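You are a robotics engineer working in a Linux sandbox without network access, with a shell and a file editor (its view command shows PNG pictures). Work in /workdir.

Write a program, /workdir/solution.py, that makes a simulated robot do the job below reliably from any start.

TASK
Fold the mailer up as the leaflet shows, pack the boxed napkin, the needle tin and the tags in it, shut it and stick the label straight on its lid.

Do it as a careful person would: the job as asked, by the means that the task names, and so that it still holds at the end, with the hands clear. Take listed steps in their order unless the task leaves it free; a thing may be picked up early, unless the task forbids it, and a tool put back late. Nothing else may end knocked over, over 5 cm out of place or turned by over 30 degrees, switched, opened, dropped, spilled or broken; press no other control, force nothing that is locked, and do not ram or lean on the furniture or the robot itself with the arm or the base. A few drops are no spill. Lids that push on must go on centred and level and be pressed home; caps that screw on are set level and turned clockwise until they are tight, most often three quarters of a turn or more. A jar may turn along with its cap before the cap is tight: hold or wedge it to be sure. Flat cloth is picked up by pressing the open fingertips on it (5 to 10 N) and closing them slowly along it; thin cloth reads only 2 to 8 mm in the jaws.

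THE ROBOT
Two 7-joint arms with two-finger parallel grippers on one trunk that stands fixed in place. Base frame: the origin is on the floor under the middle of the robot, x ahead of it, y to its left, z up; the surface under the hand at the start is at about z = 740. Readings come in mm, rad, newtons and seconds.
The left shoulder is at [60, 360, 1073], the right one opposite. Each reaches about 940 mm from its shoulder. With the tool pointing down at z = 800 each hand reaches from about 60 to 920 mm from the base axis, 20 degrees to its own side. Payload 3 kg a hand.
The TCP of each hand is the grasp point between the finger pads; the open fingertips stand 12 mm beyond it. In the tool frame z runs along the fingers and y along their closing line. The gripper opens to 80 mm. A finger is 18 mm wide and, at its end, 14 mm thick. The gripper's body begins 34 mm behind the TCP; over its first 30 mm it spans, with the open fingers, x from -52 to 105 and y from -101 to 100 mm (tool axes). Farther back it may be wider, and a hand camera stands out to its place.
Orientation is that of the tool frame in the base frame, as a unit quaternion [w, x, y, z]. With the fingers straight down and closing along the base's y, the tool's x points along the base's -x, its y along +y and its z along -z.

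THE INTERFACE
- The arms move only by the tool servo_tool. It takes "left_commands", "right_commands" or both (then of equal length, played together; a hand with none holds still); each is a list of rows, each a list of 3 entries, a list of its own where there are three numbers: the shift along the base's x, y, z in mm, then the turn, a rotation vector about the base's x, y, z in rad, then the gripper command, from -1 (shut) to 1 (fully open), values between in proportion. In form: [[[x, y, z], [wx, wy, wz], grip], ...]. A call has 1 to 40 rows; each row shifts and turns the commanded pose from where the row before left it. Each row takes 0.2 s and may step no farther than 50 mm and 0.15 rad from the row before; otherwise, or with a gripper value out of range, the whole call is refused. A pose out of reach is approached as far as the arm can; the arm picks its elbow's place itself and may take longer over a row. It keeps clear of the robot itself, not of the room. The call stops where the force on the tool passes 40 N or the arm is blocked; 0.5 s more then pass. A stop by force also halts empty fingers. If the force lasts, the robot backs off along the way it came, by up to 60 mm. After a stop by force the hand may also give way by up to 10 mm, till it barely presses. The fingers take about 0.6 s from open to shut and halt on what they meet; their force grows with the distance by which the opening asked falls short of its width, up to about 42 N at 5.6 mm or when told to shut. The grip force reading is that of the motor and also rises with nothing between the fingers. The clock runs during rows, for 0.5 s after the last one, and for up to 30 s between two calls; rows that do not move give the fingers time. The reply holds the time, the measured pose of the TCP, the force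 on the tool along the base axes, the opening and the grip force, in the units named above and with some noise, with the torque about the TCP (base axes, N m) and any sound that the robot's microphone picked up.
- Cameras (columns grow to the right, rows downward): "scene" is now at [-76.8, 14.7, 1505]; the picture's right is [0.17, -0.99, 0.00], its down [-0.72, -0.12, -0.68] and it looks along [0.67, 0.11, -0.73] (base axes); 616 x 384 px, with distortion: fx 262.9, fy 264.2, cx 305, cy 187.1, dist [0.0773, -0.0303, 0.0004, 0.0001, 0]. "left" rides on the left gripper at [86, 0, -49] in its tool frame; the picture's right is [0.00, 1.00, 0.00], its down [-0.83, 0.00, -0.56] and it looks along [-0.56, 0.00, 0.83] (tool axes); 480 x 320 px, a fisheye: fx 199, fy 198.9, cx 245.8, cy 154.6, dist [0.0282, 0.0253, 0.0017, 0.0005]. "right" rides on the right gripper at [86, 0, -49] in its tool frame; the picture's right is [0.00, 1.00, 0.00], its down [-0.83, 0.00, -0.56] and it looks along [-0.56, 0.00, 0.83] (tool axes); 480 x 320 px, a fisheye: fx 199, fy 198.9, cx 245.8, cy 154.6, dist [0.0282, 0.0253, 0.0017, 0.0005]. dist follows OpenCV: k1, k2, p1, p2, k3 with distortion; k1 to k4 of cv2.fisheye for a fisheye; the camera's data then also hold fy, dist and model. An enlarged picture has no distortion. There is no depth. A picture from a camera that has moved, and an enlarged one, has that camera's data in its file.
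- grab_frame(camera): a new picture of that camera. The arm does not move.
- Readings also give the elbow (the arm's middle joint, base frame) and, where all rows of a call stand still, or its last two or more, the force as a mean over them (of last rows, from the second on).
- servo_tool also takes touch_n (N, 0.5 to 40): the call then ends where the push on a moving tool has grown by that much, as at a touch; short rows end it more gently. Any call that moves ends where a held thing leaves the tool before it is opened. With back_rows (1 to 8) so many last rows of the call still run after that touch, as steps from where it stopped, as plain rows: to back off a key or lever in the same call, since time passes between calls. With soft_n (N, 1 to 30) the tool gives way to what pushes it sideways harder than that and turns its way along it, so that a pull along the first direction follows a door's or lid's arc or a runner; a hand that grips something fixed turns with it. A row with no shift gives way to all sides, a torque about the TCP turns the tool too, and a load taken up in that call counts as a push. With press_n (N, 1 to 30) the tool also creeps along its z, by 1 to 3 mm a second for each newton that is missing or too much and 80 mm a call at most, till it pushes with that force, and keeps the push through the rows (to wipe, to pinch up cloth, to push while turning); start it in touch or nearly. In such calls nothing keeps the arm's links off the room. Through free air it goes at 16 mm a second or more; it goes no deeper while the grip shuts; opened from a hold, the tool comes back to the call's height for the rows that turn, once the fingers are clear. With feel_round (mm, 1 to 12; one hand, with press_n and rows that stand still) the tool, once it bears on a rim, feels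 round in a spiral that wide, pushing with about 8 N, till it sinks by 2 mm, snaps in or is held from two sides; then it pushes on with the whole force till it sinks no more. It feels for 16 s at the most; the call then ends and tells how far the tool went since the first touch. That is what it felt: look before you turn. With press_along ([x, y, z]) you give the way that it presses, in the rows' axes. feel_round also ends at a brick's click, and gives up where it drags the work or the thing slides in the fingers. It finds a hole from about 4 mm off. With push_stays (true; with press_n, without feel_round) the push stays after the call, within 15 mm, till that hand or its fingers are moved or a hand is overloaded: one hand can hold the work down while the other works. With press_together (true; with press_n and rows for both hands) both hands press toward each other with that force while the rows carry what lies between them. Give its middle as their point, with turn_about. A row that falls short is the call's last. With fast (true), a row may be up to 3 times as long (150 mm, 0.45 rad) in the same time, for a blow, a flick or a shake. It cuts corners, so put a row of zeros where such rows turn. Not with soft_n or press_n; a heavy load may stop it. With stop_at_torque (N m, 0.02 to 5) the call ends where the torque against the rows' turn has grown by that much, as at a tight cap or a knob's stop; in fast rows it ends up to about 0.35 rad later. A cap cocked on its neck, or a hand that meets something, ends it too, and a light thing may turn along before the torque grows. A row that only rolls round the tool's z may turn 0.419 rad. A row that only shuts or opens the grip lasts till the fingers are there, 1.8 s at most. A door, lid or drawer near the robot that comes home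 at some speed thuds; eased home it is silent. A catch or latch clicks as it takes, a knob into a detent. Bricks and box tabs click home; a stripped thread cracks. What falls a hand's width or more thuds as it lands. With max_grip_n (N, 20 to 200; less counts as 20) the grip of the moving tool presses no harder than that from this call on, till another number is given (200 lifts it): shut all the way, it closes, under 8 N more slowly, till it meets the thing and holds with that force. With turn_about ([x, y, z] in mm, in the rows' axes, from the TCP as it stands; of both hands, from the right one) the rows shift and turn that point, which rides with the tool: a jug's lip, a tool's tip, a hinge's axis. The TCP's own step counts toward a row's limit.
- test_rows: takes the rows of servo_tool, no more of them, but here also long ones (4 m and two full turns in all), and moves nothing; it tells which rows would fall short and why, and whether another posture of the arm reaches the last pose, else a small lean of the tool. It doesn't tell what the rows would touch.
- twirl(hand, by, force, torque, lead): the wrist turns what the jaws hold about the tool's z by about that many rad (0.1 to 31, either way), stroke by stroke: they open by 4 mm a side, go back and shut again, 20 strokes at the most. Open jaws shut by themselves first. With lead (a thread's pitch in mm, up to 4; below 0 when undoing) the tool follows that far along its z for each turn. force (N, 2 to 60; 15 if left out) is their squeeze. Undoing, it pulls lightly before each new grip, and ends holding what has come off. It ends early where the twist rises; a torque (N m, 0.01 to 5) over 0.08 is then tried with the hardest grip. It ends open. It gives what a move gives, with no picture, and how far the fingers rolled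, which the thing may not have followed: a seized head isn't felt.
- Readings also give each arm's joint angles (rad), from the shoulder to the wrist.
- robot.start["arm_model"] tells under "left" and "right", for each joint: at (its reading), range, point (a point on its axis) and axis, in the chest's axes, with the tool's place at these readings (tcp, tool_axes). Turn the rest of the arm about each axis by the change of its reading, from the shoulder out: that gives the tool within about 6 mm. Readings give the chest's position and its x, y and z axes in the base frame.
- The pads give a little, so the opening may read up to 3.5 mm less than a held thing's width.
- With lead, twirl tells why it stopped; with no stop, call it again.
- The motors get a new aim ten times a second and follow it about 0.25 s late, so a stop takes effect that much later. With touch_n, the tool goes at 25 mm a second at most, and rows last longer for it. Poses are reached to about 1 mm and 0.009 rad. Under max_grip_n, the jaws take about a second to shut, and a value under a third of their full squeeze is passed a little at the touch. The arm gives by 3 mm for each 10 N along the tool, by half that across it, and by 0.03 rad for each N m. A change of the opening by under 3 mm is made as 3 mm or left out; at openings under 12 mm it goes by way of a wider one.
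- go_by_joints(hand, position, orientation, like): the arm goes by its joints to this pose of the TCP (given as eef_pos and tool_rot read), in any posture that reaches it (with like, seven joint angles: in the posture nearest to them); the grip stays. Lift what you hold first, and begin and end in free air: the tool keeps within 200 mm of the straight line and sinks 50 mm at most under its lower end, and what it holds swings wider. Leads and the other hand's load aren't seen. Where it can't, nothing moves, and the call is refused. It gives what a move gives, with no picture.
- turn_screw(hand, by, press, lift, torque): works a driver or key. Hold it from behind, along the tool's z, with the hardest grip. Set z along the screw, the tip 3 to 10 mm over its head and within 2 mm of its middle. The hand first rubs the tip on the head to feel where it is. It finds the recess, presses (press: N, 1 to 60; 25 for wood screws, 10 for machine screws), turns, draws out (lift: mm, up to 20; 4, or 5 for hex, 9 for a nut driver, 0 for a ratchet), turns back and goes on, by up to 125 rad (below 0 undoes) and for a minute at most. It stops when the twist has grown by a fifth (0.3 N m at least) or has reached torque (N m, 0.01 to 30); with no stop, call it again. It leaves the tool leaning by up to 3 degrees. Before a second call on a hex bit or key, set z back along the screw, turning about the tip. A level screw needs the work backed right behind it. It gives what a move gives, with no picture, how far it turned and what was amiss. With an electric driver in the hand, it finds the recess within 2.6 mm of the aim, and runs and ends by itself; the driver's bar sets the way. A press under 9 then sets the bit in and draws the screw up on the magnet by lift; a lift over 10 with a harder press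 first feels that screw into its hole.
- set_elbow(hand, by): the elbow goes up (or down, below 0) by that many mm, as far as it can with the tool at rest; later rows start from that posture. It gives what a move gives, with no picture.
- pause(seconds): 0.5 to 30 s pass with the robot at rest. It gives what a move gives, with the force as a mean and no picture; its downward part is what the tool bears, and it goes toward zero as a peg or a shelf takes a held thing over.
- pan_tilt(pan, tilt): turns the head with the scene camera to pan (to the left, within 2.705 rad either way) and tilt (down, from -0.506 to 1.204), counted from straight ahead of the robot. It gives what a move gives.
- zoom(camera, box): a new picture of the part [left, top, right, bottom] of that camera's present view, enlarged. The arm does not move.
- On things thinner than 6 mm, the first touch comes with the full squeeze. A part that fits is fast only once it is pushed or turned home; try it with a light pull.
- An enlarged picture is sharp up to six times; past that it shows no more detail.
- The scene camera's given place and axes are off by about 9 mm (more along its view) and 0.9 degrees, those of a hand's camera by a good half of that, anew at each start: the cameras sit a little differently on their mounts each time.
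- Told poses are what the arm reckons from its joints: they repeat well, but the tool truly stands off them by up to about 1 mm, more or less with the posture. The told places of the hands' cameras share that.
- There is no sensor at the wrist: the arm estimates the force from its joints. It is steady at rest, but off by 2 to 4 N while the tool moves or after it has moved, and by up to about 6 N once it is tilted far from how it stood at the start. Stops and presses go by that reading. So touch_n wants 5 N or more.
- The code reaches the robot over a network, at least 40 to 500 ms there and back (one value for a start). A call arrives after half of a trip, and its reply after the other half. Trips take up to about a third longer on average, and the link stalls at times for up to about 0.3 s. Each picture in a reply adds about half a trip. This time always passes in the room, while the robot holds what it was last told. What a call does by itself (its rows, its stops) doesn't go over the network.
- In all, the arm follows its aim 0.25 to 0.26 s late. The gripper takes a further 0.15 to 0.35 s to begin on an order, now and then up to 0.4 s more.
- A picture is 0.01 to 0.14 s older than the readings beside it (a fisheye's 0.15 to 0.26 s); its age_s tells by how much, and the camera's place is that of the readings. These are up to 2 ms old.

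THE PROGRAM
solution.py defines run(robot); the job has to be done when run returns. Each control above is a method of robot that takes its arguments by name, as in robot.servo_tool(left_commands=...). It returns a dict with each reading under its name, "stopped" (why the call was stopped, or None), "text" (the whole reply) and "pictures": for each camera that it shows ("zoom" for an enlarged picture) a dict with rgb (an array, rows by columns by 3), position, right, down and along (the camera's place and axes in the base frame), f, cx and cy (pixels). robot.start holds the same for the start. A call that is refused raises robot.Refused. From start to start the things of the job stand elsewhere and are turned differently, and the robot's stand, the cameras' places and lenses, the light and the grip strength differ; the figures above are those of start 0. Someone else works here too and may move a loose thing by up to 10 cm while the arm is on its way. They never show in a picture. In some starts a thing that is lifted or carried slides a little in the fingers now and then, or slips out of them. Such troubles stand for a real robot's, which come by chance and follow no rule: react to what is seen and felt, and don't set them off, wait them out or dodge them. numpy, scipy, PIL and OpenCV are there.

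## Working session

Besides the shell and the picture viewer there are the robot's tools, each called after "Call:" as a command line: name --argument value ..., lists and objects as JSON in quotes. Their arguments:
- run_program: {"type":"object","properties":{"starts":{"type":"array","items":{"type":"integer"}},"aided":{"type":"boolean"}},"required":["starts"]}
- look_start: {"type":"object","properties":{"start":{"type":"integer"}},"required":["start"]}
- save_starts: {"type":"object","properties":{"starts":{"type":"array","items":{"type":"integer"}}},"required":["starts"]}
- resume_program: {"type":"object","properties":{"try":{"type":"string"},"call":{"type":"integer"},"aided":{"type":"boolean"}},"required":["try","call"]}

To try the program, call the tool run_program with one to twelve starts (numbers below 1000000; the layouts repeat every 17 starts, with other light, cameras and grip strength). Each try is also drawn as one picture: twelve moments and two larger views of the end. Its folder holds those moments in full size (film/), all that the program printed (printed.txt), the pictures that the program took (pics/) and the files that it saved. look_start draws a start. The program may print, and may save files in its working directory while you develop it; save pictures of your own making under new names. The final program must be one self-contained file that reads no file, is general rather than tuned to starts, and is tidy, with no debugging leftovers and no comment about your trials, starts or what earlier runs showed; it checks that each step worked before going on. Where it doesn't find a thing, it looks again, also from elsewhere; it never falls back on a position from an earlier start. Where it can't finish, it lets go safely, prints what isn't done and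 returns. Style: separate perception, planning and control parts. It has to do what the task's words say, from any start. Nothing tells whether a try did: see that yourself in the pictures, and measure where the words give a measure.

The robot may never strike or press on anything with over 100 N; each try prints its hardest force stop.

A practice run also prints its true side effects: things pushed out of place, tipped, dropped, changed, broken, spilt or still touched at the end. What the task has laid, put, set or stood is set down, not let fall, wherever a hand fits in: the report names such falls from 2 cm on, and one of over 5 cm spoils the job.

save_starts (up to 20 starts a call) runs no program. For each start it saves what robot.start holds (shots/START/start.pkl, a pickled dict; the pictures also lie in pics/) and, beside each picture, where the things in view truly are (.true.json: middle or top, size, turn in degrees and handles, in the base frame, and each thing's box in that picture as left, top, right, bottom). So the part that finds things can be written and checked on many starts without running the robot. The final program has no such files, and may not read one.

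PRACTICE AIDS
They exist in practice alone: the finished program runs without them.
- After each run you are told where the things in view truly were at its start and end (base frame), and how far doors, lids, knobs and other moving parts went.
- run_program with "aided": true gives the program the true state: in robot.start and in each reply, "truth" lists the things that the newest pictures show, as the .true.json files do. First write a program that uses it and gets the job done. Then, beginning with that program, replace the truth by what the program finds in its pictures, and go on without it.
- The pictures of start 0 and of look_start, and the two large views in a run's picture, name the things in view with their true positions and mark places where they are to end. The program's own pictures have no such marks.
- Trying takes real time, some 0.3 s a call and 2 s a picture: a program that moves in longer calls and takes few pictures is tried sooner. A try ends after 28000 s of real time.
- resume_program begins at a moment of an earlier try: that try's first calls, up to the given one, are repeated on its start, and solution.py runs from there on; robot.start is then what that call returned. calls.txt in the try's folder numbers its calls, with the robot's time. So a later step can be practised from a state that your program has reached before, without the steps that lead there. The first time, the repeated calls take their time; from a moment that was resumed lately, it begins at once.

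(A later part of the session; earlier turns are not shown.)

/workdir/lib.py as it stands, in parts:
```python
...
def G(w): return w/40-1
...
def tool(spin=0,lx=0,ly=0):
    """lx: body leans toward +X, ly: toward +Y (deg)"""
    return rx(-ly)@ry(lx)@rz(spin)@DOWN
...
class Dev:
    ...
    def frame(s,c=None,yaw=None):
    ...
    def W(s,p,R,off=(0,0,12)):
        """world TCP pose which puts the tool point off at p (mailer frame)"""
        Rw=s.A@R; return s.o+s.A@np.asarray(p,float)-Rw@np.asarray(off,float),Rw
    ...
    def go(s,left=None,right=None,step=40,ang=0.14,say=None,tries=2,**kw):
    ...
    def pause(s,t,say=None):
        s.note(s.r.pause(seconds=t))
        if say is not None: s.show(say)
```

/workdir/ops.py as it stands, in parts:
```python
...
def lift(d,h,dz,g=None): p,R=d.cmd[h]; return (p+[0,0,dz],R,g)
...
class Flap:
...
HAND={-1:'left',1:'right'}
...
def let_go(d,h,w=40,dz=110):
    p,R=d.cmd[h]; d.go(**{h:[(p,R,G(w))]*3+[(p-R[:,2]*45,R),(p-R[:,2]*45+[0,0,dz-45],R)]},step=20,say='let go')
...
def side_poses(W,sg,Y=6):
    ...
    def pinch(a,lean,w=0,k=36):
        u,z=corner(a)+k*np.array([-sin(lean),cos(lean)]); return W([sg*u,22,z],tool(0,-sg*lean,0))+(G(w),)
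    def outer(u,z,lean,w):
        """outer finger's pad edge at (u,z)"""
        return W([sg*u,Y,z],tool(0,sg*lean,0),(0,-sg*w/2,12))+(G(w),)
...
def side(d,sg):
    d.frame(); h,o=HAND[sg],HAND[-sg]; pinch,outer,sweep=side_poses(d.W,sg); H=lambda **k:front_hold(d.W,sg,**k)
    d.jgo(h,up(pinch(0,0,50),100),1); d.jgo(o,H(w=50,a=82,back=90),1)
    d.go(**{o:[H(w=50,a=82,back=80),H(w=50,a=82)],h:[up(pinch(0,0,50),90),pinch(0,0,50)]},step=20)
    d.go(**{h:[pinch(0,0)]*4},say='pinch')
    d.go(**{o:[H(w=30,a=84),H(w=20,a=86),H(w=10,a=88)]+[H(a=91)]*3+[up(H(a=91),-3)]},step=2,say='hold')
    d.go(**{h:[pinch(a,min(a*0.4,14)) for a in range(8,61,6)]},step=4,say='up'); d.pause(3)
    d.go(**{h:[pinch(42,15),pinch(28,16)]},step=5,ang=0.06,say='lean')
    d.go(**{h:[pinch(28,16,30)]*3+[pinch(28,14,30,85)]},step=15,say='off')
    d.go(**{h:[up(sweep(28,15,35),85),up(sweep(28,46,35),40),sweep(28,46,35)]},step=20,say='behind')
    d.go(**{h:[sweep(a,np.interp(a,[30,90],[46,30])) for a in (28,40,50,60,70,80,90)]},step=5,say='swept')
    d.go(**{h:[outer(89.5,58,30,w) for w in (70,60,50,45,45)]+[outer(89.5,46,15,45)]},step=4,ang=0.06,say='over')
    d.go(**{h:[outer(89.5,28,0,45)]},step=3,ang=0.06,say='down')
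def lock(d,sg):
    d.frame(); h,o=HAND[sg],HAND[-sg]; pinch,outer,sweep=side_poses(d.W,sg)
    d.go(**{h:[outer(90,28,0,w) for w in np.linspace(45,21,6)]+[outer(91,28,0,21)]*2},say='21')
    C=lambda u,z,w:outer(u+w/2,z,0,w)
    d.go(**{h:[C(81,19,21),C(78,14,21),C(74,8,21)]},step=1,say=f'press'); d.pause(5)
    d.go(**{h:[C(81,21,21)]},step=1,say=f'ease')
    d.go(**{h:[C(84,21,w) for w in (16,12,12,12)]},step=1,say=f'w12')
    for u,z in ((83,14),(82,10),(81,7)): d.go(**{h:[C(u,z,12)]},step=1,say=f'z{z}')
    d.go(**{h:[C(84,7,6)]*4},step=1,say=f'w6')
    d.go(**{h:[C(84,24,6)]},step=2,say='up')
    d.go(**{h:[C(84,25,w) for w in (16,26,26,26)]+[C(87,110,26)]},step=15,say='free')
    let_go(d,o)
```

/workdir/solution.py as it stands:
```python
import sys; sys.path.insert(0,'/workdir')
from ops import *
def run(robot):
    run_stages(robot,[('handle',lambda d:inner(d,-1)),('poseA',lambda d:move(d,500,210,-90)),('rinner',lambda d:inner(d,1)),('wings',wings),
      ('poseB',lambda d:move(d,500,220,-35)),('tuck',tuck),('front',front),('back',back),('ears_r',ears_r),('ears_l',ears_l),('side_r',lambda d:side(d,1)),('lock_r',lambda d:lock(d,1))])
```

```bash
cd /workdir && python3 - <<'E'
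s=open('ops.py').read()
i=s.index("def lock(d,sg)")
s=s[:i]+'''def lock(d,sg):
    d.frame(); h,o=HAND[sg],HAND[-sg]; pinch,outer,sweep=side_poses(d.W,sg)
    d.go(**{h:[outer(90,29,2,w) for w in np.linspace(45,15,7)]+[outer(90,29,2,15)]*2},say='15')
    C=lambda u,z,lean,w:d.W([sg*u,6,z],tool(0,sg*lean,0),(0,0,-34))+(G(w),)
    d.go(**{h:[C(84,66,2,15)]},step=1,say=f'touch')
    for z,l in ((63,-1),(60,-2),(57,-3),(57,-5),(57,-7),(54,-7)): d.go(**{h:[C(84,z,l,15)]},step=1,ang=0.015,say=f'{z} {l}')
    d.go(**{h:[C(84,70,-3,15)]},step=2,say='up')
    d.go(**{h:[C(84,72,0,w) for w in (26,26,26)]+[C(87,150,0,26)]},step=15,say='free')
    let_go(d,o)
'''
open('ops.py','w').write(s)
E
```

```text
(no output)
```

Call:
resume_program --try "059_start13" --call 187 --aided true

```text
start 13: the program ran to its end; ended at 614 s after 17 calls; force stops 0; side effects: none; picture: runs/062_start13/film.png
truly, at the start (base frame, mm): mailer middle [556.0, 215.0, 741.0], turned -70.0 degrees; boxed napkin middle [547.0, -271.0, 754.0], turned -108.0 degrees; mailer inside top [559.0, 216.0, 743.0], turned -70.0 degrees; needle tin middle [488.0, -198.0, 754.0], turned -115.0 degrees; tags middle [455.0, -288.0, 754.0], turned -106.0 degrees; label middle [636.0, -304.0, 821.0], turned -110.0 degrees; label feeder middle [679.0, -319.0, 783.0], turned -110.0 degrees; mailer back wall middle [635.0, 243.0, 741.0], turned to -0.0 degrees (shut 90.0, open 0.0); order board middle [589.0, -286.0, 743.0], turned -110.0 degrees; mailer right outer wall middle [596.0, 101.0, 741.0], turned to -0.0 degrees (shut 90.0, open 0.0); mailer front wall middle [477.0, 186.0, 741.0], turned to 0.0 degrees (shut 90.0, open 0.0); mailer right back ear middle [669.0, 141.0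, 741.0], turned to 0.0 degrees (shut 90.0, open 0.0); mailer right front ear middle [514.0, 86.0, 741.0], turned to -0.0 degrees (shut 90.0, open 0.0); mailer right wall top middle [608.0, 67.0, 741.0], turned to -0.0 degrees (shut 90.0, open 0.0); mailer right inner wall middle [620.0, 34.0, 741.0], turned to -0.0 degrees (shut 90.0, open 0.0); mailer left outer wall middle [515.0, 329.0, 741.0], turned to -0.0 degrees (shut 90.0, open 0.0)
truly, at the end (base frame, mm): mailer middle [501.0, 216.0, 741.0], turned -90.0 degrees; boxed napkin middle [547.0, -271.0, 754.0], turned -108.0 degrees; mailer inside top [505.0, 216.0, 743.0], turned -90.0 degrees; needle tin middle [488.0, -198.0, 754.0], turned -115.0 degrees; tags middle [455.0, -288.0, 754.0], turned -106.0 degrees; label middle [636.0, -304.0, 821.0], turned -110.0 degrees; mailer right inner wall middle [501.0, 117.0, 807.0], turned to 80.2 degrees (shut 90.0, open 0.0); mailer right wall top middle [502.0, 87.0, 796.0], turned to 34.5 degrees (shut 90.0, open 0.0); mailer right back ear middle [536.0, 129.0, 776.0], turned to 85.7 degrees (shut 90.0, open 0.0); mailer right front ear middle [473.0, 130.0, 772.0], turned to 89.6 degrees (shut 90.0, open 0.0); mailer right outer wall middle [502.0, 107.0, 767.0], turned to 51.7 degrees (shut 90.0, open 0.0); mailer right lid wing middle [615.0, 142.0, 825.0], turned to 96.7 degrees (shut 90.0, open 0.0); mailer left front ear middle [472.0, 299.0, 772.0], turned to 94.7 degrees (shut 90.0, open 0.0); mailer back wall middle [558.0, 216.0, 774.0], turned to 80.8 degrees (shut 90.0, open 0.0); mailer front wall middle [450.0, 215.0, 774.0], turned to 91.0 degrees (shut 90.0, open 0.0); mailer lid middle [613.0, 216.0, 802.0], turned to -85.2 degrees (shut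 90.0, open 0.0)
truly, parts that move: mailer back wall turns from 90 (shut) to 0 (open) degrees: -0 at the start, -0 to 81.2 on the way, 80.8 at the end; mailer right outer wall turns from 90 (shut) to 0 (open) degrees: -0 at the start, -0 to 90.5 on the way, 51.7 at the end; mailer front wall turns from 90 (shut) to 0 (open) degrees: 0 at the start, 0 to 91.2 on the way, 91 at the end; mailer right back ear turns from 90 (shut) to 0 (open) degrees: 0 at the start, 0 to 85.7 on the way, 85.7 at the end; mailer right front ear turns from 90 (shut) to 0 (open) degrees: -0 at the start, -0 to 95.6 on the way, 89.6 at the end; mailer right wall top turns from 90 (shut) to 0 (open) degrees: -0 at the start, -0 to 69.8 on the way, 34.5 at the end; mailer right inner wall turns from 90 (shut) to 0 (open) degrees: -0 at the start, -0 to 133.1 on the way, 80.2 at the end; mailer left outer wall turns from 90 (shut) to 0 (open) degrees: -0 at the start, -0 to 0.3 on the way, 0.3 at the end
15       t=584 | r lag(0,0,0) F(-3,0,1) w16 | B=80 F=91 Lid=-85 Tuck=67 lI=90 lW=90 lbe=90 lfe=95 rI=127 rO=90 rT=40 rfe=91 M(1,0,1) y-90 t0
touch    t=587 | r lag(1,1,6) F(3,-1,11) w16 | B=81 F=91 Lid=-85 Tuck=67 lI=90 lW=90 lbe=90 lfe=95 rI=124 rO=90 rT=46 rfe=91 M(1,0,1) y-90 t0
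    ! ['stopped in row 4 (right hand): the held thing left the tool; the commanded pose is now the measured one']
63 -1    t=594 | r lag(-1,2,7) F(1,-3,17) w15 | B=81 F=91 Lid=-85 Tuck=67 lI=90 lW=90 lbe=90 lfe=95 rI=115 rO=90 rT=58 rfe=91 M(1,0,1) y-89 t0
60 -2    t=596 | r lag(-1,2,10) F(0,-4,19) w15 | B=81 F=91 Lid=-85 Tuck=67 lI=90 lW=90 lbe=90 lfe=95 rI=107 rO=90 rT=67 rfe=91 M(1,0,1) y-89 t0
57 -3    t=598 | r lag(-2,2,12) F(2,-3,24) w15 | B=81 F=91 Lid=-85 Tuck=67 lI=90 lW=90 lbe=90 lfe=95 rI=105 rO=90 rT=69 rfe=91 M(1,0,1) y-89 t0
57 -5    t=599 | r lag(-3,2,12) F(1,-2,25) w15 | B=81 F=91 Lid=-85 Tuck=67 lI=90 lW=90 lbe=90 lfe=95 rI=104 rO=90 rT=70 rfe=93 M(1,0,1) y-89 t0
57 -7    t=600 | r lag(-4,2,12) F(-2,-3,23) w15 | B=81 F=91 Lid=-85 Tuck=67 lI=90 lW=90 lbe=90 lfe=95 rI=104 rO=90 rT=70 rfe=93 M(1,0,1) y-89 t0
54 -7    t=602 | r lag(-4,2,15) F(-1,-4,27) w15 | B=81 F=91 Lid=-85 Tuck=67 lI=90 lW=90 lbe=90 lfe=95 rI=105 rO=90 rT=70 rfe=93 M(1,0,1) y-89 t0
up       t=604 | r lag(0,0,0) F(-2,1,2) w14 | B=81 F=91 Lid=-85 Tuck=67 lI=90 lW=90 lbe=90 lfe=95 rI=112 rO=90 rT=63 rfe=90 M(2,0,1) y-90 t0
free     t=607 | r lag(0,0,-1) F(-2,0,1) w26 | B=81 F=91 Lid=-85 Tuck=67 lI=90 lW=90 lbe=90 lfe=95 rI=80 rO=52 rT=34 rfe=90 M(2,0,1) y-90 t0
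let go   t=611 | l lag(0,0,0) F(1,-2,1) w40 | B=81 F=91 Lid=-85 Tuck=67 lI=90 lW=90 lbe=90 lfe=95 rI=80 rO=52 rT=34 rfe=90 M(2,0,1) y-90 t0
== mark lock_r t=612.2 B=81 F=91 Lid=-85 Tuck=67 lI=90 lW=90 lbe=90 lfe=95 rI=80 rO=52 rT=34 rfe=90 M(2,0,1) y-90 t0
  snap : B=81 F=91 Lid=-85 lI=90 lbe=90 lfe=95 rI=80 rO=52 rT=34 rbe=86 rfe=90 M(2,0,1) y-90 t0
```

```bash
cd /workdir
python3 - <<'E'
s=open('ops.py').read()
i=s.index("    d.go(**{h:[pinch(a,min(a*0.4,14))"); 
s=s[:i]+'''    d.go(**{h:[pinch(a,min(0,(40-a)*0.6)) for a in range(8,89,8)]},step=5,ang=0.07,say='up'); d.pause(8)
    d.go(**{h:[pinch(72,-15),pinch(54,0)]},step=5,ang=0.06,say='back')
    d.go(**{h:[pinch(54,0,w) for w in (20,40,40,40)]+[pinch(54,0,40,85)]},step=15,say='off')
    B=lambda u,z,w=62:outer(u+14+w,z,0,w)
    d.go(**{h:[B(165,140),B(165,98)]},step=20,say='behind')
    d.go(**{h:[B(110,100),B(60,100)]},step=6,say='60')
    d.go(**{h:[B(42,92),B(32,78)]},step=5,say='32')
    d.go(**{h:[B(31,60),B(31,50,52),B(31,40,46),B(31,29,45)]},step=4,say='down')
def lock(d,sg):
    d.frame(); h,o=HAND[sg],HAND[-sg]; pinch,outer,sweep=side_poses(d.W,sg)
    d.go(**{h:[outer(90,29,0,w) for w in np.linspace(45,20,7)]+[outer(90,29,0,20)]*2},say='20')
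    d.go(**{h:[outer(90,29,0,w) for w in (15,10,10,10)]},say='10')
    C=lambda u,z,lean,w:d.W([sg*u,6,z],tool(0,sg*lean,0),(0,0,-34))+(G(w),)
    for z in (66,62,58): d.go(**{h:[C(85,z,0,10)]},step=1,say=f'{z}')
    d.go(**{h:[C(85,70,0,10)]},step=2,say='up')
    d.go(**{h:[C(85,72,0,w) for w in (26,26,26)]+[C(87,150,0,26)]},step=15,say='free')
    let_go(d,o)
'''
open('ops.py','w').write(s)
E
```

```text
(no output)
```

Call:
resume_program --try "056_start13" --call 173 --aided true

```text
start 13: the program ran to its end; ended at 613 s after 28 calls; force stops 0; side effects: none; picture: runs/063_start13/film.png
truly, at the start (base frame, mm): mailer middle [556.0, 215.0, 741.0], turned -70.0 degrees; boxed napkin middle [547.0, -271.0, 754.0], turned -108.0 degrees; mailer inside top [559.0, 216.0, 743.0], turned -70.0 degrees; needle tin middle [488.0, -198.0, 754.0], turned -115.0 degrees; tags middle [455.0, -288.0, 754.0], turned -106.0 degrees; label middle [636.0, -304.0, 821.0], turned -110.0 degrees; label feeder middle [679.0, -319.0, 783.0], turned -110.0 degrees; mailer back wall middle [635.0, 243.0, 741.0], turned to -0.0 degrees (shut 90.0, open 0.0); order board middle [589.0, -286.0, 743.0], turned -110.0 degrees; mailer right outer wall middle [596.0, 101.0, 741.0], turned to -0.0 degrees (shut 90.0, open 0.0); mailer front wall middle [477.0, 186.0, 741.0], turned to 0.0 degrees (shut 90.0, open 0.0); mailer right back ear middle [669.0, 141.0, 741.0], turned to 0.0 degrees (shut 90.0, open 0.0); mailer right front ear middle [514.0, 86.0, 741.0], turned to -0.0 degrees (shut 90.0, open 0.0); mailer right wall top middle [608.0, 67.0, 741.0], turned to -0.0 degrees (shut 90.0, open 0.0); mailer right inner wall middle [620.0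, 34.0, 741.0], turned to -0.0 degrees (shut 90.0, open 0.0); mailer left outer wall middle [515.0, 329.0, 741.0], turned to -0.0 degrees (shut 90.0, open 0.0)
truly, at the end (base frame, mm): mailer middle [501.0, 216.0, 741.0], turned -90.0 degrees; boxed napkin middle [547.0, -271.0, 754.0], turned -108.0 degrees; mailer inside top [505.0, 216.0, 743.0], turned -90.0 degrees; needle tin middle [488.0, -198.0, 754.0], turned -115.0 degrees; tags middle [455.0, -288.0, 754.0], turned -106.0 degrees; label middle [636.0, -304.0, 821.0], turned -110.0 degrees; mailer right inner wall middle [502.0, 115.0, 814.0], turned to 66.1 degrees (shut 90.0, open 0.0); mailer right wall top middle [502.0, 87.0, 796.0], turned to 35.0 degrees (shut 90.0, open 0.0); mailer right back ear middle [536.0, 130.0, 776.0], turned to 87.9 degrees (shut 90.0, open 0.0); mailer right front ear middle [474.0, 131.0, 772.0], turned to 89.7 degrees (shut 90.0, open 0.0); mailer right outer wall middle [502.0, 107.0, 767.0], turned to 51.6 degrees (shut 90.0, open 0.0); mailer right lid wing middle [616.0, 142.0, 825.0], turned to 96.7 degrees (shut 90.0, open 0.0); mailer left front ear middle [473.0, 299.0, 772.0], turned to 94.7 degrees (shut 90.0, open 0.0); mailer back wall middle [558.0, 216.0, 774.0], turned to 80.5 degrees (shut 90.0, open 0.0); mailer front wall middle [451.0, 216.0, 774.0], turned to 91.1 degrees (shut 90.0, open 0.0); mailer left back ear middle [535.0, 301.0, 776.0], turned to 90.0 degrees (shut 90.0, open 0.0)
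truly, parts that move: mailer back wall turns from 90 (shut) to 0 (open) degrees: -0 at the start, -0 to 81.1 on the way, 80.5 at the end; mailer right outer wall turns from 90 (shut) to 0 (open) degrees: -0 at the start, -0 to 90.4 on the way, 51.6 at the end; mailer front wall turns from 90 (shut) to 0 (open) degrees: 0 at the start, 0 to 91.8 on the way, 91.1 at the end; mailer right back ear turns from 90 (shut) to 0 (open) degrees: 0 at the start, 0 to 93.5 on the way, 87.9 at the end; mailer right front ear turns from 90 (shut) to 0 (open) degrees: -0 at the start, -0 to 95.4 on the way, 89.7 at the end; mailer right wall top turns from 90 (shut) to 0 (open) degrees: -0 at the start, -2.3 to 65 on the way, 35 at the end; mailer right inner wall turns from 90 (shut) to 0 (open) degrees: -0 at the start, -23.9 to 128.3 on the way, 66.1 at the end; mailer left outer wall turns from 90 (shut) to 0 (open) degrees: -0 at the start, -0 to 0.4 on the way, 0.4 at the end
, 0.04, 0.75, 0.7] (0,0,0) None
  jgo left t=543 [0.79, -0.08, -0.83, 2.78, 1.11, 0.61, 0.5] (0,-1,0) None
pinch    t=548 | r lag(0,0,0) F(-3,0,2) w3 | F=74 lI=90 lbe=90 lfe=95 rI=90 rbe=94 rfe=95 M(0,0,2) y-90 t0
hold     t=550 | l lag(0,0,3) F(2,-2,9) w3 | F=92 lI=90 lbe=90 lfe=95 rI=89 rbe=94 rfe=95 M(0,0,2) y-90 t0
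up       t=557 | r lag(1,1,0) F(-2,1,-1) w3 | F=92 lbe=90 lfe=95 rI=-24 rO=88 rT=-2 rW=97 rbe=94 rfe=95 M(0,0,2) y-90 t0
back     t=568 | r lag(0,0,1) F(-3,0,1) w3 | F=92 lbe=90 lfe=95 rI=33 rO=55 rT=2 rW=97 rbe=94 rfe=95 M(0,1,2) y-90 t0
off      t=571 | r lag(0,0,1) F(-1,-1,0) w40 | B=81 F=91 lI=90 lbe=90 lfe=95 rI=17 rW=97 M(0,1,2) y-90 t0
behind   t=574 | r lag(0,0,0) F(-3,0,0) w62 | B=81 F=91 lI=90 lbe=90 lfe=95 rI=16 rO=48 M(0,1,1) y-90 t0
60       t=578 | r lag(0,0,0) F(-1,0,1) w62 | F=91 lbe=90 lfe=95 rI=48 rO=88 rT=4 rW=97 rbe=94 rfe=95 M(0,1,2) y-90 t0
32       t=581 | r lag(-1,0,0) F(-1,0,2) w62 | B=81 F=91 lbe=90 lfe=95 rI=78 rO=90 rT=7 rbe=94 rfe=95 M(0,1,2) y-90 t0
down     t=585 | r lag(0,1,1) F(0,1,2) w45 | B=81 F=91 lbe=90 lfe=95 rI=128 rO=90 rT=8 rbe=93 rfe=95 M(0,1,1) y-90 t0
== mark side_r t=586.1 B=81 F=91 lbe=90 lfe=95 rI=128 rO=90 rT=8 rbe=93 rfe=95 M(0,1,1) y-90 t0
    ! ['stopped in row 9 (right hand): the held thing left the tool; the commanded pose is now the measured one']
20       t=593 | r lag(0,0,0) F(-4,-1,3) w20 | B=81 F=91 lbe=90 lfe=95 rI=127 rO=90 rT=36 rbe=90 rfe=92 M(-1,0,1) y-90 t0
10       t=595 | r lag(0,0,0) F(-4,-2,2) w12 | B=81 F=91 lbe=90 lfe=95 rI=124 rO=90 rT=49 rbe=90 rfe=90 M(1,0,1) y-90 t0
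66       t=598 | r lag(0,1,5) F(3,-1,12) w11 | B=81 F=91 lbe=90 lfe=95 rI=121 rO=90 rT=56 rbe=90 rfe=90 M(0,0,1) y-90 t0
62       t=599 | r lag(0,1,8) F(3,-3,19) w11 | B=81 F=91 lbe=90 lfe=95 rI=119 rO=90 rT=58 rbe=90 rfe=90 M(0,0,1) y-90 t0
58       t=601 | r lag(0,1,12) F(5,-5,25) w12 | B=81 F=91 lbe=90 lfe=95 rI=111 rO=90 rT=65 rbe=90 rfe=90 M(0,0,1) y-90 t0
up       t=603 | r lag(1,1,0) F(1,1,4) w10 | B=81 F=91 lbe=90 lfe=95 rI=114 rO=90 rT=64 rbe=90 rfe=90 M(0,0,1) y-90 t0
free     t=606 | r lag(0,0,0) F(-3,0,0) w26 | F=91 lbe=90 lfe=95 rI=66 rO=52 rT=35 rW=97 rbe=88 rfe=90 M(0,0,2) y-90 t0
let go   t=610 | l lag(-1,0,-1) F(1,-1,0) w40 | B=80 F=91 lbe=90 lfe=95 rI=66 rO=52 rT=35 rW=97 rbe=88 rfe=90 M(0,0,1) y-90 t0
== mark lock_r t=611.2 B=80 F=91 lbe=90 lfe=95 rI=66 rO=52 rT=35 rW=97 rbe=88 rfe=90 M(0,0,1) y-90 t0
  snap : B=80 F=91 lbe=90 lfe=95 rI=66 rO=52 rT=35 rW=97 rbe=88 rfe=90 M(0,0,1) y-90 t0
```

```bash
cd /workdir && python3 - <<'E'
s=open('ops.py').read()
i=s.index("    d.go(**{h:[B(165,140),B(165,98)]}"); 
s=s[:i]+'''    d.go(**{h:[B(165,140),B(165,98)]},step=20,say='behind')
def lock(d,sg):
    d.frame(); h,o=HAND[sg],HAND[-sg]; pinch,outer,sweep=side_poses(d.W,sg)
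    N=lambda u,z,lean,w:d.W([sg*u,6,z],tool(0,sg*lean,0),(0,sg*w/2,12))+(G(w),)
    d.go(**{h:[N(165,90,35,44),N(120,86,35,44),N(88,84,35,44)]},step=5,ang=0.08,say='near')
    d.go(**{h:[N(78,76,35,44)]},step=1.5,say='a')
    d.go(**{h:[N(71,70,33,36)]},step=1.5,ang=0.04,say='b')
    d.go(**{h:[N(67,63,28,28)]},step=1.5,ang=0.04,say='c')
    d.go(**{h:[N(67,54,18,25.5)]},step=1.5,ang=0.04,say='d')
    d.go(**{h:[N(68,46,10,23)]},step=1.5,ang=0.04,say='e'); d.pause(5)
    d.go(**{h:[N(67,27,0,23)]},step=2,ang=0.04,say='f')
    d.go(**{h:[outer(90,z,0,w) for z,w in zip(np.linspace(27,36,6),(20,17,14,10,6,6))]+[outer(90,37,0,6)]*2},say='shut')
    C=lambda u,z,lean,w:d.W([sg*u,6,z],tool(0,sg*lean,0),(0,0,-34))+(G(w),)
    for z in (68,62,58): d.go(**{h:[C(85,z,0,8)]},step=1,say=f'{z}')
    d.go(**{h:[C(85,70,0,8)]},step=2,say='up')
    d.go(**{h:[C(85,72,0,w) for w in (26,26,26)]+[C(87,150,0,26)]},step=15,say='free')
    let_go(d,o)
'''
open('ops.py','w').write(s)
E
```

```text
(no output)
```

Call:
resume_program --try "056_start13" --call 173 --aided true

```text
start 13: the program ran to its end; ended at 625 s after 29 calls; force stops 0; side effects: none; picture: runs/064_start13/film.png
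truly, at the start (base frame, mm): mailer middle [556.0, 215.0, 741.0], turned -70.0 degrees; boxed napkin middle [547.0, -271.0, 754.0], turned -108.0 degrees; mailer inside top [559.0, 216.0, 743.0], turned -70.0 degrees; needle tin middle [488.0, -198.0, 754.0], turned -115.0 degrees; tags middle [455.0, -288.0, 754.0], turned -106.0 degrees; label middle [636.0, -304.0, 821.0], turned -110.0 degrees; label feeder middle [679.0, -319.0, 783.0], turned -110.0 degrees; mailer back wall middle [635.0, 243.0, 741.0], turned to -0.0 degrees (shut 90.0, open 0.0); order board middle [589.0, -286.0, 743.0], turned -110.0 degrees; mailer right outer wall middle [596.0, 101.0, 741.0], turned to -0.0 degrees (shut 90.0, open 0.0); mailer front wall middle [477.0, 186.0, 741.0], turned to 0.0 degrees (shut 90.0, open 0.0); mailer right back ear middle [669.0, 141.0, 741.0], turned to 0.0 degrees (shut 90.0, open 0.0); mailer right front ear middle [514.0, 86.0, 741.0], turned to -0.0 degrees (shut 90.0, open 0.0); mailer right wall top middle [608.0, 67.0, 741.0], turned to -0.0 degrees (shut 90.0, open 0.0); mailer right inner wall middle [620.0, 34.0, 741.0], turned to -0.0 degrees (shut 90.0, open 0.0); mailer left outer wall middle [515.0, 329.0, 741.0], turned to -0.0 degrees (shut 90.0, open 0.0)
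truly, at the end (base frame, mm): mailer middle [501.0, 215.0, 741.0], turned -90.0 degrees; boxed napkin middle [547.0, -271.0, 754.0], turned -108.0 degrees; mailer inside top [505.0, 215.0, 743.0], turned -90.0 degrees; needle tin middle [488.0, -198.0, 754.0], turned -115.0 degrees; tags middle [455.0, -288.0, 754.0], turned -106.0 degrees; label middle [636.0, -304.0, 821.0], turned -110.0 degrees; mailer right inner wall middle [502.0, 116.0, 810.0], turned to 74.0 degrees (shut 90.0, open 0.0); mailer right wall top middle [502.0, 86.0, 796.0], turned to 34.3 degrees (shut 90.0, open 0.0); mailer right back ear middle [536.0, 130.0, 776.0], turned to 87.7 degrees (shut 90.0, open 0.0); mailer right front ear middle [473.0, 130.0, 772.0], turned to 89.9 degrees (shut 90.0, open 0.0); mailer right outer wall middle [502.0, 107.0, 767.0], turned to 51.7 degrees (shut 90.0, open 0.0); mailer right lid wing middle [615.0, 142.0, 825.0], turned to 96.7 degrees (shut 90.0, open 0.0); mailer left front ear middle [472.0, 298.0, 772.0], turned to 94.7 degrees (shut 90.0, open 0.0); mailer back wall middle [558.0, 216.0, 774.0], turned to 80.7 degrees (shut 90.0, open 0.0); mailer front wall middle [450.0, 215.0, 774.0], turned to 91.0 degrees (shut 90.0, open 0.0); mailer left back ear middle [535.0, 300.0, 776.0], turned to 90.0 degrees (shut 90.0, open 0.0)
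truly, parts that move: mailer back wall turns from 90 (shut) to 0 (open) degrees: -0 at the start, -0 to 81.1 on the way, 80.7 at the end; mailer right outer wall turns from 90 (shut) to 0 (open) degrees: -0 at the start, -0 to 90.5 on the way, 51.7 at the end; mailer front wall turns from 90 (shut) to 0 (open) degrees: 0 at the start, 0 to 91.8 on the way, 91 at the end; mailer right back ear turns from 90 (shut) to 0 (open) degrees: 0 at the start, 0 to 93.5 on the way, 87.7 at the end; mailer right front ear turns from 90 (shut) to 0 (open) degrees: -0 at the start, -0 to 95.4 on the way, 89.9 at the end; mailer right wall top turns from 90 (shut) to 0 (open) degrees: -0 at the start, -2.3 to 60.9 on the way, 34.3 at the end; mailer right inner wall turns from 90 (shut) to 0 (open) degrees: -0 at the start, -23.9 to 135.6 on the way, 74 at the end; mailer left outer wall turns from 90 (shut) to 0 (open) degrees: -0 at the start, -0 to 2.3 on the way, 0.9 at the end
g(0,0,3) F(2,-2,9) w3 | F=92 lI=90 lbe=90 lfe=95 rI=89 rbe=94 rfe=95 M(0,0,2) y-90 t0
up       t=557 | r lag(1,1,0) F(-2,1,-1) w3 | F=92 lbe=90 lfe=95 rI=-24 rO=88 rT=-2 rW=97 rbe=94 rfe=95 M(0,0,2) y-90 t0
back     t=568 | r lag(0,0,1) F(-3,0,1) w3 | F=92 lbe=90 lfe=95 rI=33 rO=55 rT=2 rW=97 rbe=94 rfe=95 M(0,1,2) y-90 t0
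off      t=571 | r lag(0,0,1) F(-1,-1,0) w40 | B=81 F=91 lI=90 lbe=90 lfe=95 rI=17 rW=97 M(0,1,2) y-90 t0
behind   t=574 | r lag(0,0,0) F(-3,0,0) w62 | B=81 F=91 lI=90 lbe=90 lfe=95 rI=16 rO=48 M(0,1,1) y-90 t0
== mark side_r t=575.2 B=81 F=91 lI=90 lbe=90 lfe=95 rI=16 rO=48 M(0,1,1) y-90 t0
near     t=581 | r lag(0,0,0) F(-1,0,2) w44 | F=91 lbe=90 lfe=95 rI=43 rO=86 rT=4 rW=97 rbe=94 rfe=95 M(0,0,1) y-90 t0
a        t=584 | r lag(0,1,2) F(-2,0,5) w44 | F=91 lbe=90 lfe=95 rI=64 rO=90 rT=6 rW=97 rbe=94 rfe=95 M(0,0,1) y-90 t0
b        t=587 | r lag(0,1,1) F(-1,1,5) w36 | F=91 lbe=90 lfe=95 rI=92 rO=89 rT=10 rW=97 rbe=94 rfe=95 M(0,0,1) y-90 t0
c        t=590 | r lag(0,1,1) F(-1,0,3) w28 | B=81 F=91 lbe=90 lfe=95 rI=108 rO=90 rT=10 rbe=94 rfe=95 M(0,0,1) y-90 t0
d        t=592 | r lag(0,1,1) F(-2,-1,1) w25 | B=81 F=91 lbe=90 lfe=95 rI=126 rO=88 rT=8 rbe=89 rfe=95 M(0,0,1) y-90 t0
e        t=594 | r lag(0,1,1) F(-4,-1,4) w24 | B=81 F=91 lbe=90 lfe=95 rI=135 rO=90 rT=9 rbe=90 rfe=95 M(0,0,1) y-90 t0
f        t=603 | r lag(1,0,0) F(-2,-2,4) w22 | B=81 F=91 lbe=90 lfe=95 rI=129 rO=90 rT=32 rbe=90 rfe=92 M(0,0,1) y-90 t0
shut     t=606 | r lag(0,0,-2) F(-5,-2,-6) w10 | B=81 F=91 lO=2 lbe=90 lfe=95 rI=123 rO=90 rT=55 rbe=90 rfe=90 M(3,1,6) y-90 t2
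68       t=610 | r lag(1,1,5) F(0,0,9) w9 | B=81 F=91 lbe=90 lfe=95 rI=120 rO=90 rT=60 rbe=90 rfe=90 M(0,1,1) y-89 t0
62       t=612 | r lag(1,2,10) F(5,-5,20) w9 | B=81 F=91 lbe=90 lfe=95 rI=119 rO=90 rT=60 rbe=90 rfe=90 M(0,1,1) y-89 t0
58       t=614 | r lag(1,2,12) F(7,-7,25) w9 | B=81 F=91 lbe=90 lfe=95 rI=119 rO=90 rT=61 rbe=90 rfe=90 M(0,1,1) y-89 t0
up       t=616 | r lag(1,1,0) F(-2,0,1) w9 | B=81 F=91 lbe=90 lfe=95 rI=119 rO=90 rT=61 rbe=90 rfe=90 M(0,0,1) y-90 t0
free     t=619 | r lag(1,1,1) F(-3,-1,1) w26 | F=91 lbe=90 lfe=95 rI=74 rO=52 rT=34 rW=97 rbe=88 rfe=90 M(1,0,2) y-90 t0
let go   t=622 | l lag(0,0,0) F(1,-1,0) w40 | B=81 F=91 lbe=90 lfe=95 rI=74 rO=52 rT=34 rW=97 rbe=88 rfe=90 M(1,0,1) y-90 t0
== mark lock_r t=623.6 B=81 F=91 lbe=90 lfe=95 rI=74 rO=52 rT=34 rW=97 rbe=88 rfe=90 M(1,0,1) y-90 t0
  snap : B=81 F=91 lbe=90 lfe=95 rI=74 rO=52 rT=34 rW=97 rbe=88 rfe=90 M(1,0,1) y-90 t0
```

```bash
cd /workdir && grep pause runs/063_start13/calls.txt | tail -3; python3 - <<'E'
s=open('ops.py').read()
s=s.replace("def lock(d,sg):","def lock_near(d,sg):")
s+='''def lock(d,sg):
    d.frame(); h,o=HAND[sg],HAND[-sg]; pinch,outer,sweep=side_poses(d.W,sg)
    d.go(**{h:[outer(90,29,2,w) for w in np.linspace(45,15,7)]+[outer(90,29,2,15)]*2},say='15')
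    C=lambda u,z,lean,w:d.W([sg*u,6,z],tool(0,sg*lean,0),(0,0,-34))+(G(w),)
    for z,l in ((65,2),(65,-5),(65,-11),(62,-11),(59,-11),(56,-11),(53,-11)): d.go(**{h:[C(84,z,l,15)]},step=1,ang=0.02,say=f'{z} {l}')
    d.go(**{h:[C(84,70,-5,15)]},step=2,say='up')
    d.go(**{h:[C(84,72,0,w) for w in (26,26,26)]+[C(87,150,0,26)]},step=15,say='free')
    let_go(d,o)
'''
open('ops.py','w').write(s)
E
```

```text
180 565.6 s pause
187 586.1 s pause
199 611.2 s pause
```

Call:
resume_program --try "059_start13" --call 187 --aided true

```text
start 13: the program ran to its end; ended at 615 s after 17 calls; force stops 0; side effects: none; picture: runs/065_start13/film.png
truly, at the start (base frame, mm): mailer middle [556.0, 215.0, 741.0], turned -70.0 degrees; boxed napkin middle [547.0, -271.0, 754.0], turned -108.0 degrees; mailer inside top [559.0, 216.0, 743.0], turned -70.0 degrees; needle tin middle [488.0, -198.0, 754.0], turned -115.0 degrees; tags middle [455.0, -288.0, 754.0], turned -106.0 degrees; label middle [636.0, -304.0, 821.0], turned -110.0 degrees; label feeder middle [679.0, -319.0, 783.0], turned -110.0 degrees; mailer back wall middle [635.0, 243.0, 741.0], turned to -0.0 degrees (shut 90.0, open 0.0); order board middle [589.0, -286.0, 743.0], turned -110.0 degrees; mailer right outer wall middle [596.0, 101.0, 741.0], turned to -0.0 degrees (shut 90.0, open 0.0); mailer front wall middle [477.0, 186.0, 741.0], turned to 0.0 degrees (shut 90.0, open 0.0); mailer right back ear middle [669.0, 141.0, 741.0], turned to 0.0 degrees (shut 90.0, open 0.0); mailer right front ear middle [514.0, 86.0, 741.0], turned to -0.0 degrees (shut 90.0, open 0.0); mailer right wall top middle [608.0, 67.0, 741.0], turned to -0.0 degrees (shut 90.0, open 0.0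); mailer right inner wall middle [620.0, 34.0, 741.0], turned to -0.0 degrees (shut 90.0, open 0.0); mailer left outer wall middle [515.0, 329.0, 741.0], turned to -0.0 degrees (shut 90.0, open 0.0)
truly, at the end (base frame, mm): mailer middle [501.0, 216.0, 741.0], turned -90.0 degrees; boxed napkin middle [547.0, -271.0, 754.0], turned -108.0 degrees; mailer inside top [505.0, 216.0, 743.0], turned -90.0 degrees; needle tin middle [488.0, -198.0, 754.0], turned -115.0 degrees; tags middle [455.0, -288.0, 754.0], turned -106.0 degrees; label middle [636.0, -304.0, 821.0], turned -110.0 degrees; mailer right inner wall middle [502.0, 118.0, 807.0], turned to 79.0 degrees (shut 90.0, open 0.0); mailer right wall top middle [502.0, 87.0, 796.0], turned to 36.0 degrees (shut 90.0, open 0.0); mailer right front ear middle [474.0, 130.0, 772.0], turned to 89.5 degrees (shut 90.0, open 0.0); mailer right outer wall middle [502.0, 107.0, 767.0], turned to 51.6 degrees (shut 90.0, open 0.0); mailer right lid wing middle [614.0, 142.0, 826.0], turned to 96.7 degrees (shut 90.0, open 0.0); mailer left front ear middle [472.0, 298.0, 772.0], turned to 94.7 degrees (shut 90.0, open 0.0); mailer back wall middle [558.0, 216.0, 774.0], turned to 81.4 degrees (shut 90.0, open 0.0); mailer front wall middle [450.0, 215.0, 774.0], turned to 91.0 degrees (shut 90.0, open 0.0); mailer lid middle [612.0, 217.0, 802.0], turned to -85.3 degrees (shut 90.0, open 0.0); mailer left back ear middle [534.0, 301.0, 776.0], turned to 90.0 degrees (shut 90.0, open 0.0)
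truly, parts that move: mailer back wall turns from 90 (shut) to 0 (open) degrees: -0 at the start, -0 to 81.7 on the way, 81.4 at the end; mailer right outer wall turns from 90 (shut) to 0 (open) degrees: -0 at the start, -0 to 90.4 on the way, 51.6 at the end; mailer front wall turns from 90 (shut) to 0 (open) degrees: 0 at the start, 0 to 91.2 on the way, 91 at the end; mailer right back ear turns from 90 (shut) to 0 (open) degrees: 0 at the start, 0 to 0 on the way, 0 at the end; mailer right front ear turns from 90 (shut) to 0 (open) degrees: -0 at the start, -0 to 95.6 on the way, 89.5 at the end; mailer right wall top turns from 90 (shut) to 0 (open) degrees: -0 at the start, -0 to 76.2 on the way, 36 at the end; mailer right inner wall turns from 90 (shut) to 0 (open) degrees: -0 at the start, -0 to 133.1 on the way, 79 at the end; mailer left outer wall turns from 90 (shut) to 0 (open) degrees: -0 at the start, -0 to 0.3 on the way, 0.3 at the end
15       t=584 | r lag(0,0,0) F(-3,0,1) w16 | B=80 F=91 Lid=-85 Tuck=67 lI=90 lW=90 lbe=90 lfe=95 rI=127 rO=90 rT=40 rfe=91 M(1,0,1) y-90 t0
65 2     t=587 | r lag(1,1,7) F(4,-2,13) w16 | B=81 F=91 Lid=-85 Tuck=67 lI=90 lW=90 lbe=90 lfe=95 rI=123 rO=90 rT=46 rfe=91 M(1,0,1) y-90 t0
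    ! ['stopped in row 3 (right hand): the held thing left the tool; the commanded pose is now the measured one']
65 -5    t=595 | r lag(-1,1,5) F(-2,-1,12) w14 | B=81 F=91 Lid=-85 Tuck=67 lI=90 lW=90 lbe=90 lfe=95 rI=119 rO=90 rT=58 rfe=90 M(1,0,1) y-89 t0
65 -11   t=597 | r lag(-2,1,4) F(-5,0,8) w15 | B=81 F=91 Lid=-85 Tuck=67 lI=90 lW=90 lbe=90 lfe=95 rI=116 rO=90 rT=63 rfe=90 M(2,0,1) y-90 t0
62 -11   t=598 | r lag(-3,1,7) F(-3,-1,14) w15 | B=81 F=91 Lid=-85 Tuck=67 lI=90 lW=90 lbe=90 lfe=95 rI=114 rO=90 rT=66 rfe=90 M(2,0,1) y-90 t0
59 -11   t=600 | r lag(-3,1,10) F(-1,-3,19) w14 | B=81 F=91 Lid=-85 Tuck=67 lI=90 lW=90 lbe=90 lfe=95 rI=112 rO=90 rT=68 rfe=90 M(2,0,1) y-90 t0
56 -11   t=601 | r lag(-3,1,12) F(0,-4,24) w14 | B=81 F=91 Lid=-85 Tuck=67 lI=90 lW=90 lbe=90 lfe=95 rI=109 rO=90 rT=71 rfe=90 M(2,0,1) y-90 t0
53 -11   t=603 | r lag(-3,1,15) F(2,-7,30) w14 | B=81 F=91 Lid=-85 Tuck=67 lI=90 lW=90 lbe=90 lfe=95 rI=104 rO=90 rT=76 rfe=90 M(2,0,1) y-90 t0
up       t=606 | r lag(0,0,0) F(-1,2,2) w14 | B=82 F=91 Lid=-85 Tuck=67 lI=90 lW=90 lbe=90 lfe=95 rI=111 rO=90 rT=67 rfe=90 M(2,0,1) y-90 t0
free     t=608 | r lag(0,0,-1) F(0,-1,1) w26 | B=82 F=91 Lid=-85 Tuck=67 lI=90 lW=90 lbe=90 lfe=95 rI=79 rO=52 rT=36 rfe=90 M(2,0,2) y-90 t0
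let go   t=612 | l lag(0,0,0) F(2,-1,3) w40 | B=81 F=91 Lid=-85 Tuck=67 lI=90 lW=90 lbe=90 lfe=95 rI=79 rO=52 rT=36 rfe=90 M(2,0,1) y-90 t0
== mark lock_r t=613.9 B=81 F=91 Lid=-85 Tuck=67 lI=90 lW=90 lbe=90 lfe=95 rI=79 rO=52 rT=36 rfe=90 M(2,0,1) y-90 t0
  snap : B=81 F=91 Lid=-85 lI=90 lbe=90 lfe=95 rI=79 rO=52 rT=36 rfe=90 M(2,0,1) y-90 t0
```

Call:
resume_program --try "063_start13" --call 187 --aided true

```text
start 13: the program ran to its end; ended at 619 s after 17 calls; force stops 0; side effects: none; picture: runs/066_start13/film.png
truly, at the start (base frame, mm): mailer middle [556.0, 215.0, 741.0], turned -70.0 degrees; boxed napkin middle [547.0, -271.0, 754.0], turned -108.0 degrees; mailer inside top [559.0, 216.0, 743.0], turned -70.0 degrees; needle tin middle [488.0, -198.0, 754.0], turned -115.0 degrees; tags middle [455.0, -288.0, 754.0], turned -106.0 degrees; label middle [636.0, -304.0, 821.0], turned -110.0 degrees; label feeder middle [679.0, -319.0, 783.0], turned -110.0 degrees; mailer back wall middle [635.0, 243.0, 741.0], turned to -0.0 degrees (shut 90.0, open 0.0); order board middle [589.0, -286.0, 743.0], turned -110.0 degrees; mailer right outer wall middle [596.0, 101.0, 741.0], turned to -0.0 degrees (shut 90.0, open 0.0); mailer front wall middle [477.0, 186.0, 741.0], turned to 0.0 degrees (shut 90.0, open 0.0); mailer right back ear middle [669.0, 141.0, 741.0], turned to 0.0 degrees (shut 90.0, open 0.0); mailer right front ear middle [514.0, 86.0, 741.0], turned to -0.0 degrees (shut 90.0, open 0.0); mailer right wall top middle [608.0, 67.0, 741.0], turned to -0.0 degrees (shut 90.0, open 0.0); mailer right inner wall middle [620.0, 34.0, 741.0], turned to -0.0 degrees (shut 90.0, open 0.0); mailer left outer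 wall middle [515.0, 329.0, 741.0], turned to -0.0 degrees (shut 90.0, open 0.0)
truly, at the end (base frame, mm): mailer middle [501.0, 216.0, 741.0], turned -90.0 degrees; boxed napkin middle [547.0, -271.0, 754.0], turned -108.0 degrees; mailer inside top [505.0, 216.0, 743.0], turned -90.0 degrees; needle tin middle [488.0, -198.0, 754.0], turned -115.0 degrees; tags middle [455.0, -288.0, 754.0], turned -106.0 degrees; label middle [636.0, -304.0, 821.0], turned -110.0 degrees; mailer right wall top middle [502.0, 131.0, 807.0], turned to 78.8 degrees (shut 90.0, open 0.0); mailer right inner wall middle [502.0, 134.0, 776.0], turned to 100.5 degrees (shut 90.0, open 0.0); mailer right outer wall middle [502.0, 127.0, 774.0], turned to 89.7 degrees (shut 90.0, open 0.0); mailer right back ear middle [531.0, 131.0, 773.0], turned to 89.5 degrees (shut 90.0, open 0.0); mailer right front ear middle [473.0, 130.0, 772.0], turned to 89.5 degrees (shut 90.0, open 0.0); mailer right lid wing middle [603.0, 142.0, 832.0], turned to 96.7 degrees (shut 90.0, open 0.0); mailer left front ear middle [472.0, 299.0, 772.0], turned to 94.7 degrees (shut 90.0, open 0.0); mailer back wall middle [554.0, 216.0, 774.0], turned to 88.4 degrees (shut 90.0, open 0.0); mailer front wall middle [450.0, 215.0, 774.0], turned to 90.8 degrees (shut 90.0, open 0.0); mailer lid middle [604.0, 216.0, 809.0], turned to -85.8 degrees (shut 90.0, open 0.0)
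truly, parts that move: mailer back wall turns from 90 (shut) to 0 (open) degrees: -0 at the start, -0 to 88.4 on the way, 88.4 at the end; mailer right outer wall turns from 90 (shut) to 0 (open) degrees: -0 at the start, -0 to 90.4 on the way, 89.7 at the end; mailer front wall turns from 90 (shut) to 0 (open) degrees: 0 at the start, 0 to 91.8 on the way, 90.8 at the end; mailer right back ear turns from 90 (shut) to 0 (open) degrees: 0 at the start, 0 to 93.5 on the way, 89.5 at the end; mailer right front ear turns from 90 (shut) to 0 (open) degrees: -0 at the start, -0 to 95.4 on the way, 89.5 at the end; mailer right wall top turns from 90 (shut) to 0 (open) degrees: -0 at the start, -2.3 to 79 on the way, 78.8 at the end; mailer right inner wall turns from 90 (shut) to 0 (open) degrees: -0 at the start, -23.9 to 128.3 on the way, 100.5 at the end; mailer left outer wall turns from 90 (shut) to 0 (open) degrees: -0 at the start, -0 to 0.4 on the way, 0.4 at the end
    ! ['stopped in row 9 (right hand): the held thing left the tool; the commanded pose is now the measured one']
15       t=594 | r lag(0,1,0) F(-3,-2,2) w15 | B=81 F=91 lbe=90 lfe=95 rI=123 rO=90 rT=47 rbe=90 rfe=90 M(-1,0,1) y-90 t0
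65 2     t=597 | r lag(-1,1,6) F(1,-2,14) w16 | B=81 F=91 lbe=90 lfe=95 rI=121 rO=90 rT=49 rbe=90 rfe=90 M(-1,0,1) y-90 t0
65 -5    t=599 | r lag(-2,1,5) F(-4,0,10) w15 | B=81 F=91 lbe=90 lfe=95 rI=117 rO=90 rT=60 rbe=90 rfe=90 M(-1,0,1) y-90 t0
65 -11   t=601 | r lag(-3,0,5) F(-8,-1,8) w16 | B=81 F=91 lbe=90 lfe=95 rI=118 rO=90 rT=62 rbe=90 rfe=90 M(0,0,1) y-90 t0
62 -11   t=603 | r lag(-3,0,7) F(-4,-3,15) w16 | B=81 F=91 lbe=90 lfe=95 rI=112 rO=90 rT=68 rbe=90 rfe=90 M(0,0,1) y-90 t0
59 -11   t=604 | r lag(-3,0,10) F(-5,-4,18) w16 | B=81 F=91 lbe=90 lfe=95 rI=110 rO=90 rT=70 rbe=90 rfe=90 M(0,0,1) y-90 t0
56 -11   t=606 | r lag(-4,0,12) F(-3,-3,23) w15 | B=81 F=91 lbe=90 lfe=95 rI=108 rO=90 rT=73 rbe=90 rfe=90 M(0,0,1) y-90 t0
53 -11   t=607 | r lag(-4,1,15) F(-2,-5,27) w15 | B=81 F=91 lbe=90 lfe=95 rI=102 rO=90 rT=78 rbe=90 rfe=90 M(0,0,1) y-90 t0
    ! ['heard: click']
up       t=610 | r lag(0,0,-1) F(-3,0,1) w15 | B=88 F=91 lbe=90 lfe=95 rI=100 rO=90 rT=79 rbe=90 rfe=90 M(0,0,1) y-90 t0
free     t=612 | r lag(0,0,1) F(-3,0,-1) w26 | F=91 lbe=90 lfe=95 rI=100 rO=90 rT=79 rW=97 rbe=90 rfe=90 M(0,0,2) y-90 t0
let go   t=617 | l lag(-1,0,-1) F(1,1,2) w40 | B=88 F=91 Lid=-86 lfe=95 rI=100 rO=90 rT=79 rW=97 rbe=90 rfe=90 M(0,0,1) y-90 t0
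== mark lock_r t=618.0 B=88 F=91 Lid=-86 lfe=95 rI=100 rO=90 rT=79 rW=97 rbe=90 rfe=90 M(0,0,1) y-90 t0
  snap : B=88 F=91 Lid=-86 lfe=95 rI=100 rO=90 rT=79 rW=97 rbe=90 rfe=90 M(0,0,1) y-90 t0
```

```bash
cd /workdir
python3 - <<'E'
s=open('ops.py').read()
i=s.index("def lock_near"); j=s.index("def lock(d,sg)")
s=s[:i]+'''    d.go(**{h:[B(110,100),B(60,100),B(42,92),B(32,78)]},step=6,say='32')
    d.go(**{h:[B(31,60),B(31,50,52),B(31,40,46),B(31,29,45)]},step=4,say='down')
'''+s[j:]
s=s.replace("((65,2),(65,-5),(65,-11),(62,-11),(59,-11),(56,-11),(53,-11))","((65,2),(65,-9),(62,-9),(59,-9),(56,-9),(53,-9))")
open('ops.py','w').write(s)
t=open('solution.py').read().replace("('lock_r',lambda d:lock(d,1))","('lock_r',lambda d:lock(d,1)),('side_l',lambda d:side(d,-1)),('lock_l',lambda d:lock(d,-1))"); open('solution.py','w').write(t)
E
grep pause runs/066_start13/calls.txt | tail -1
```

```text
202 618.0 s pause
```

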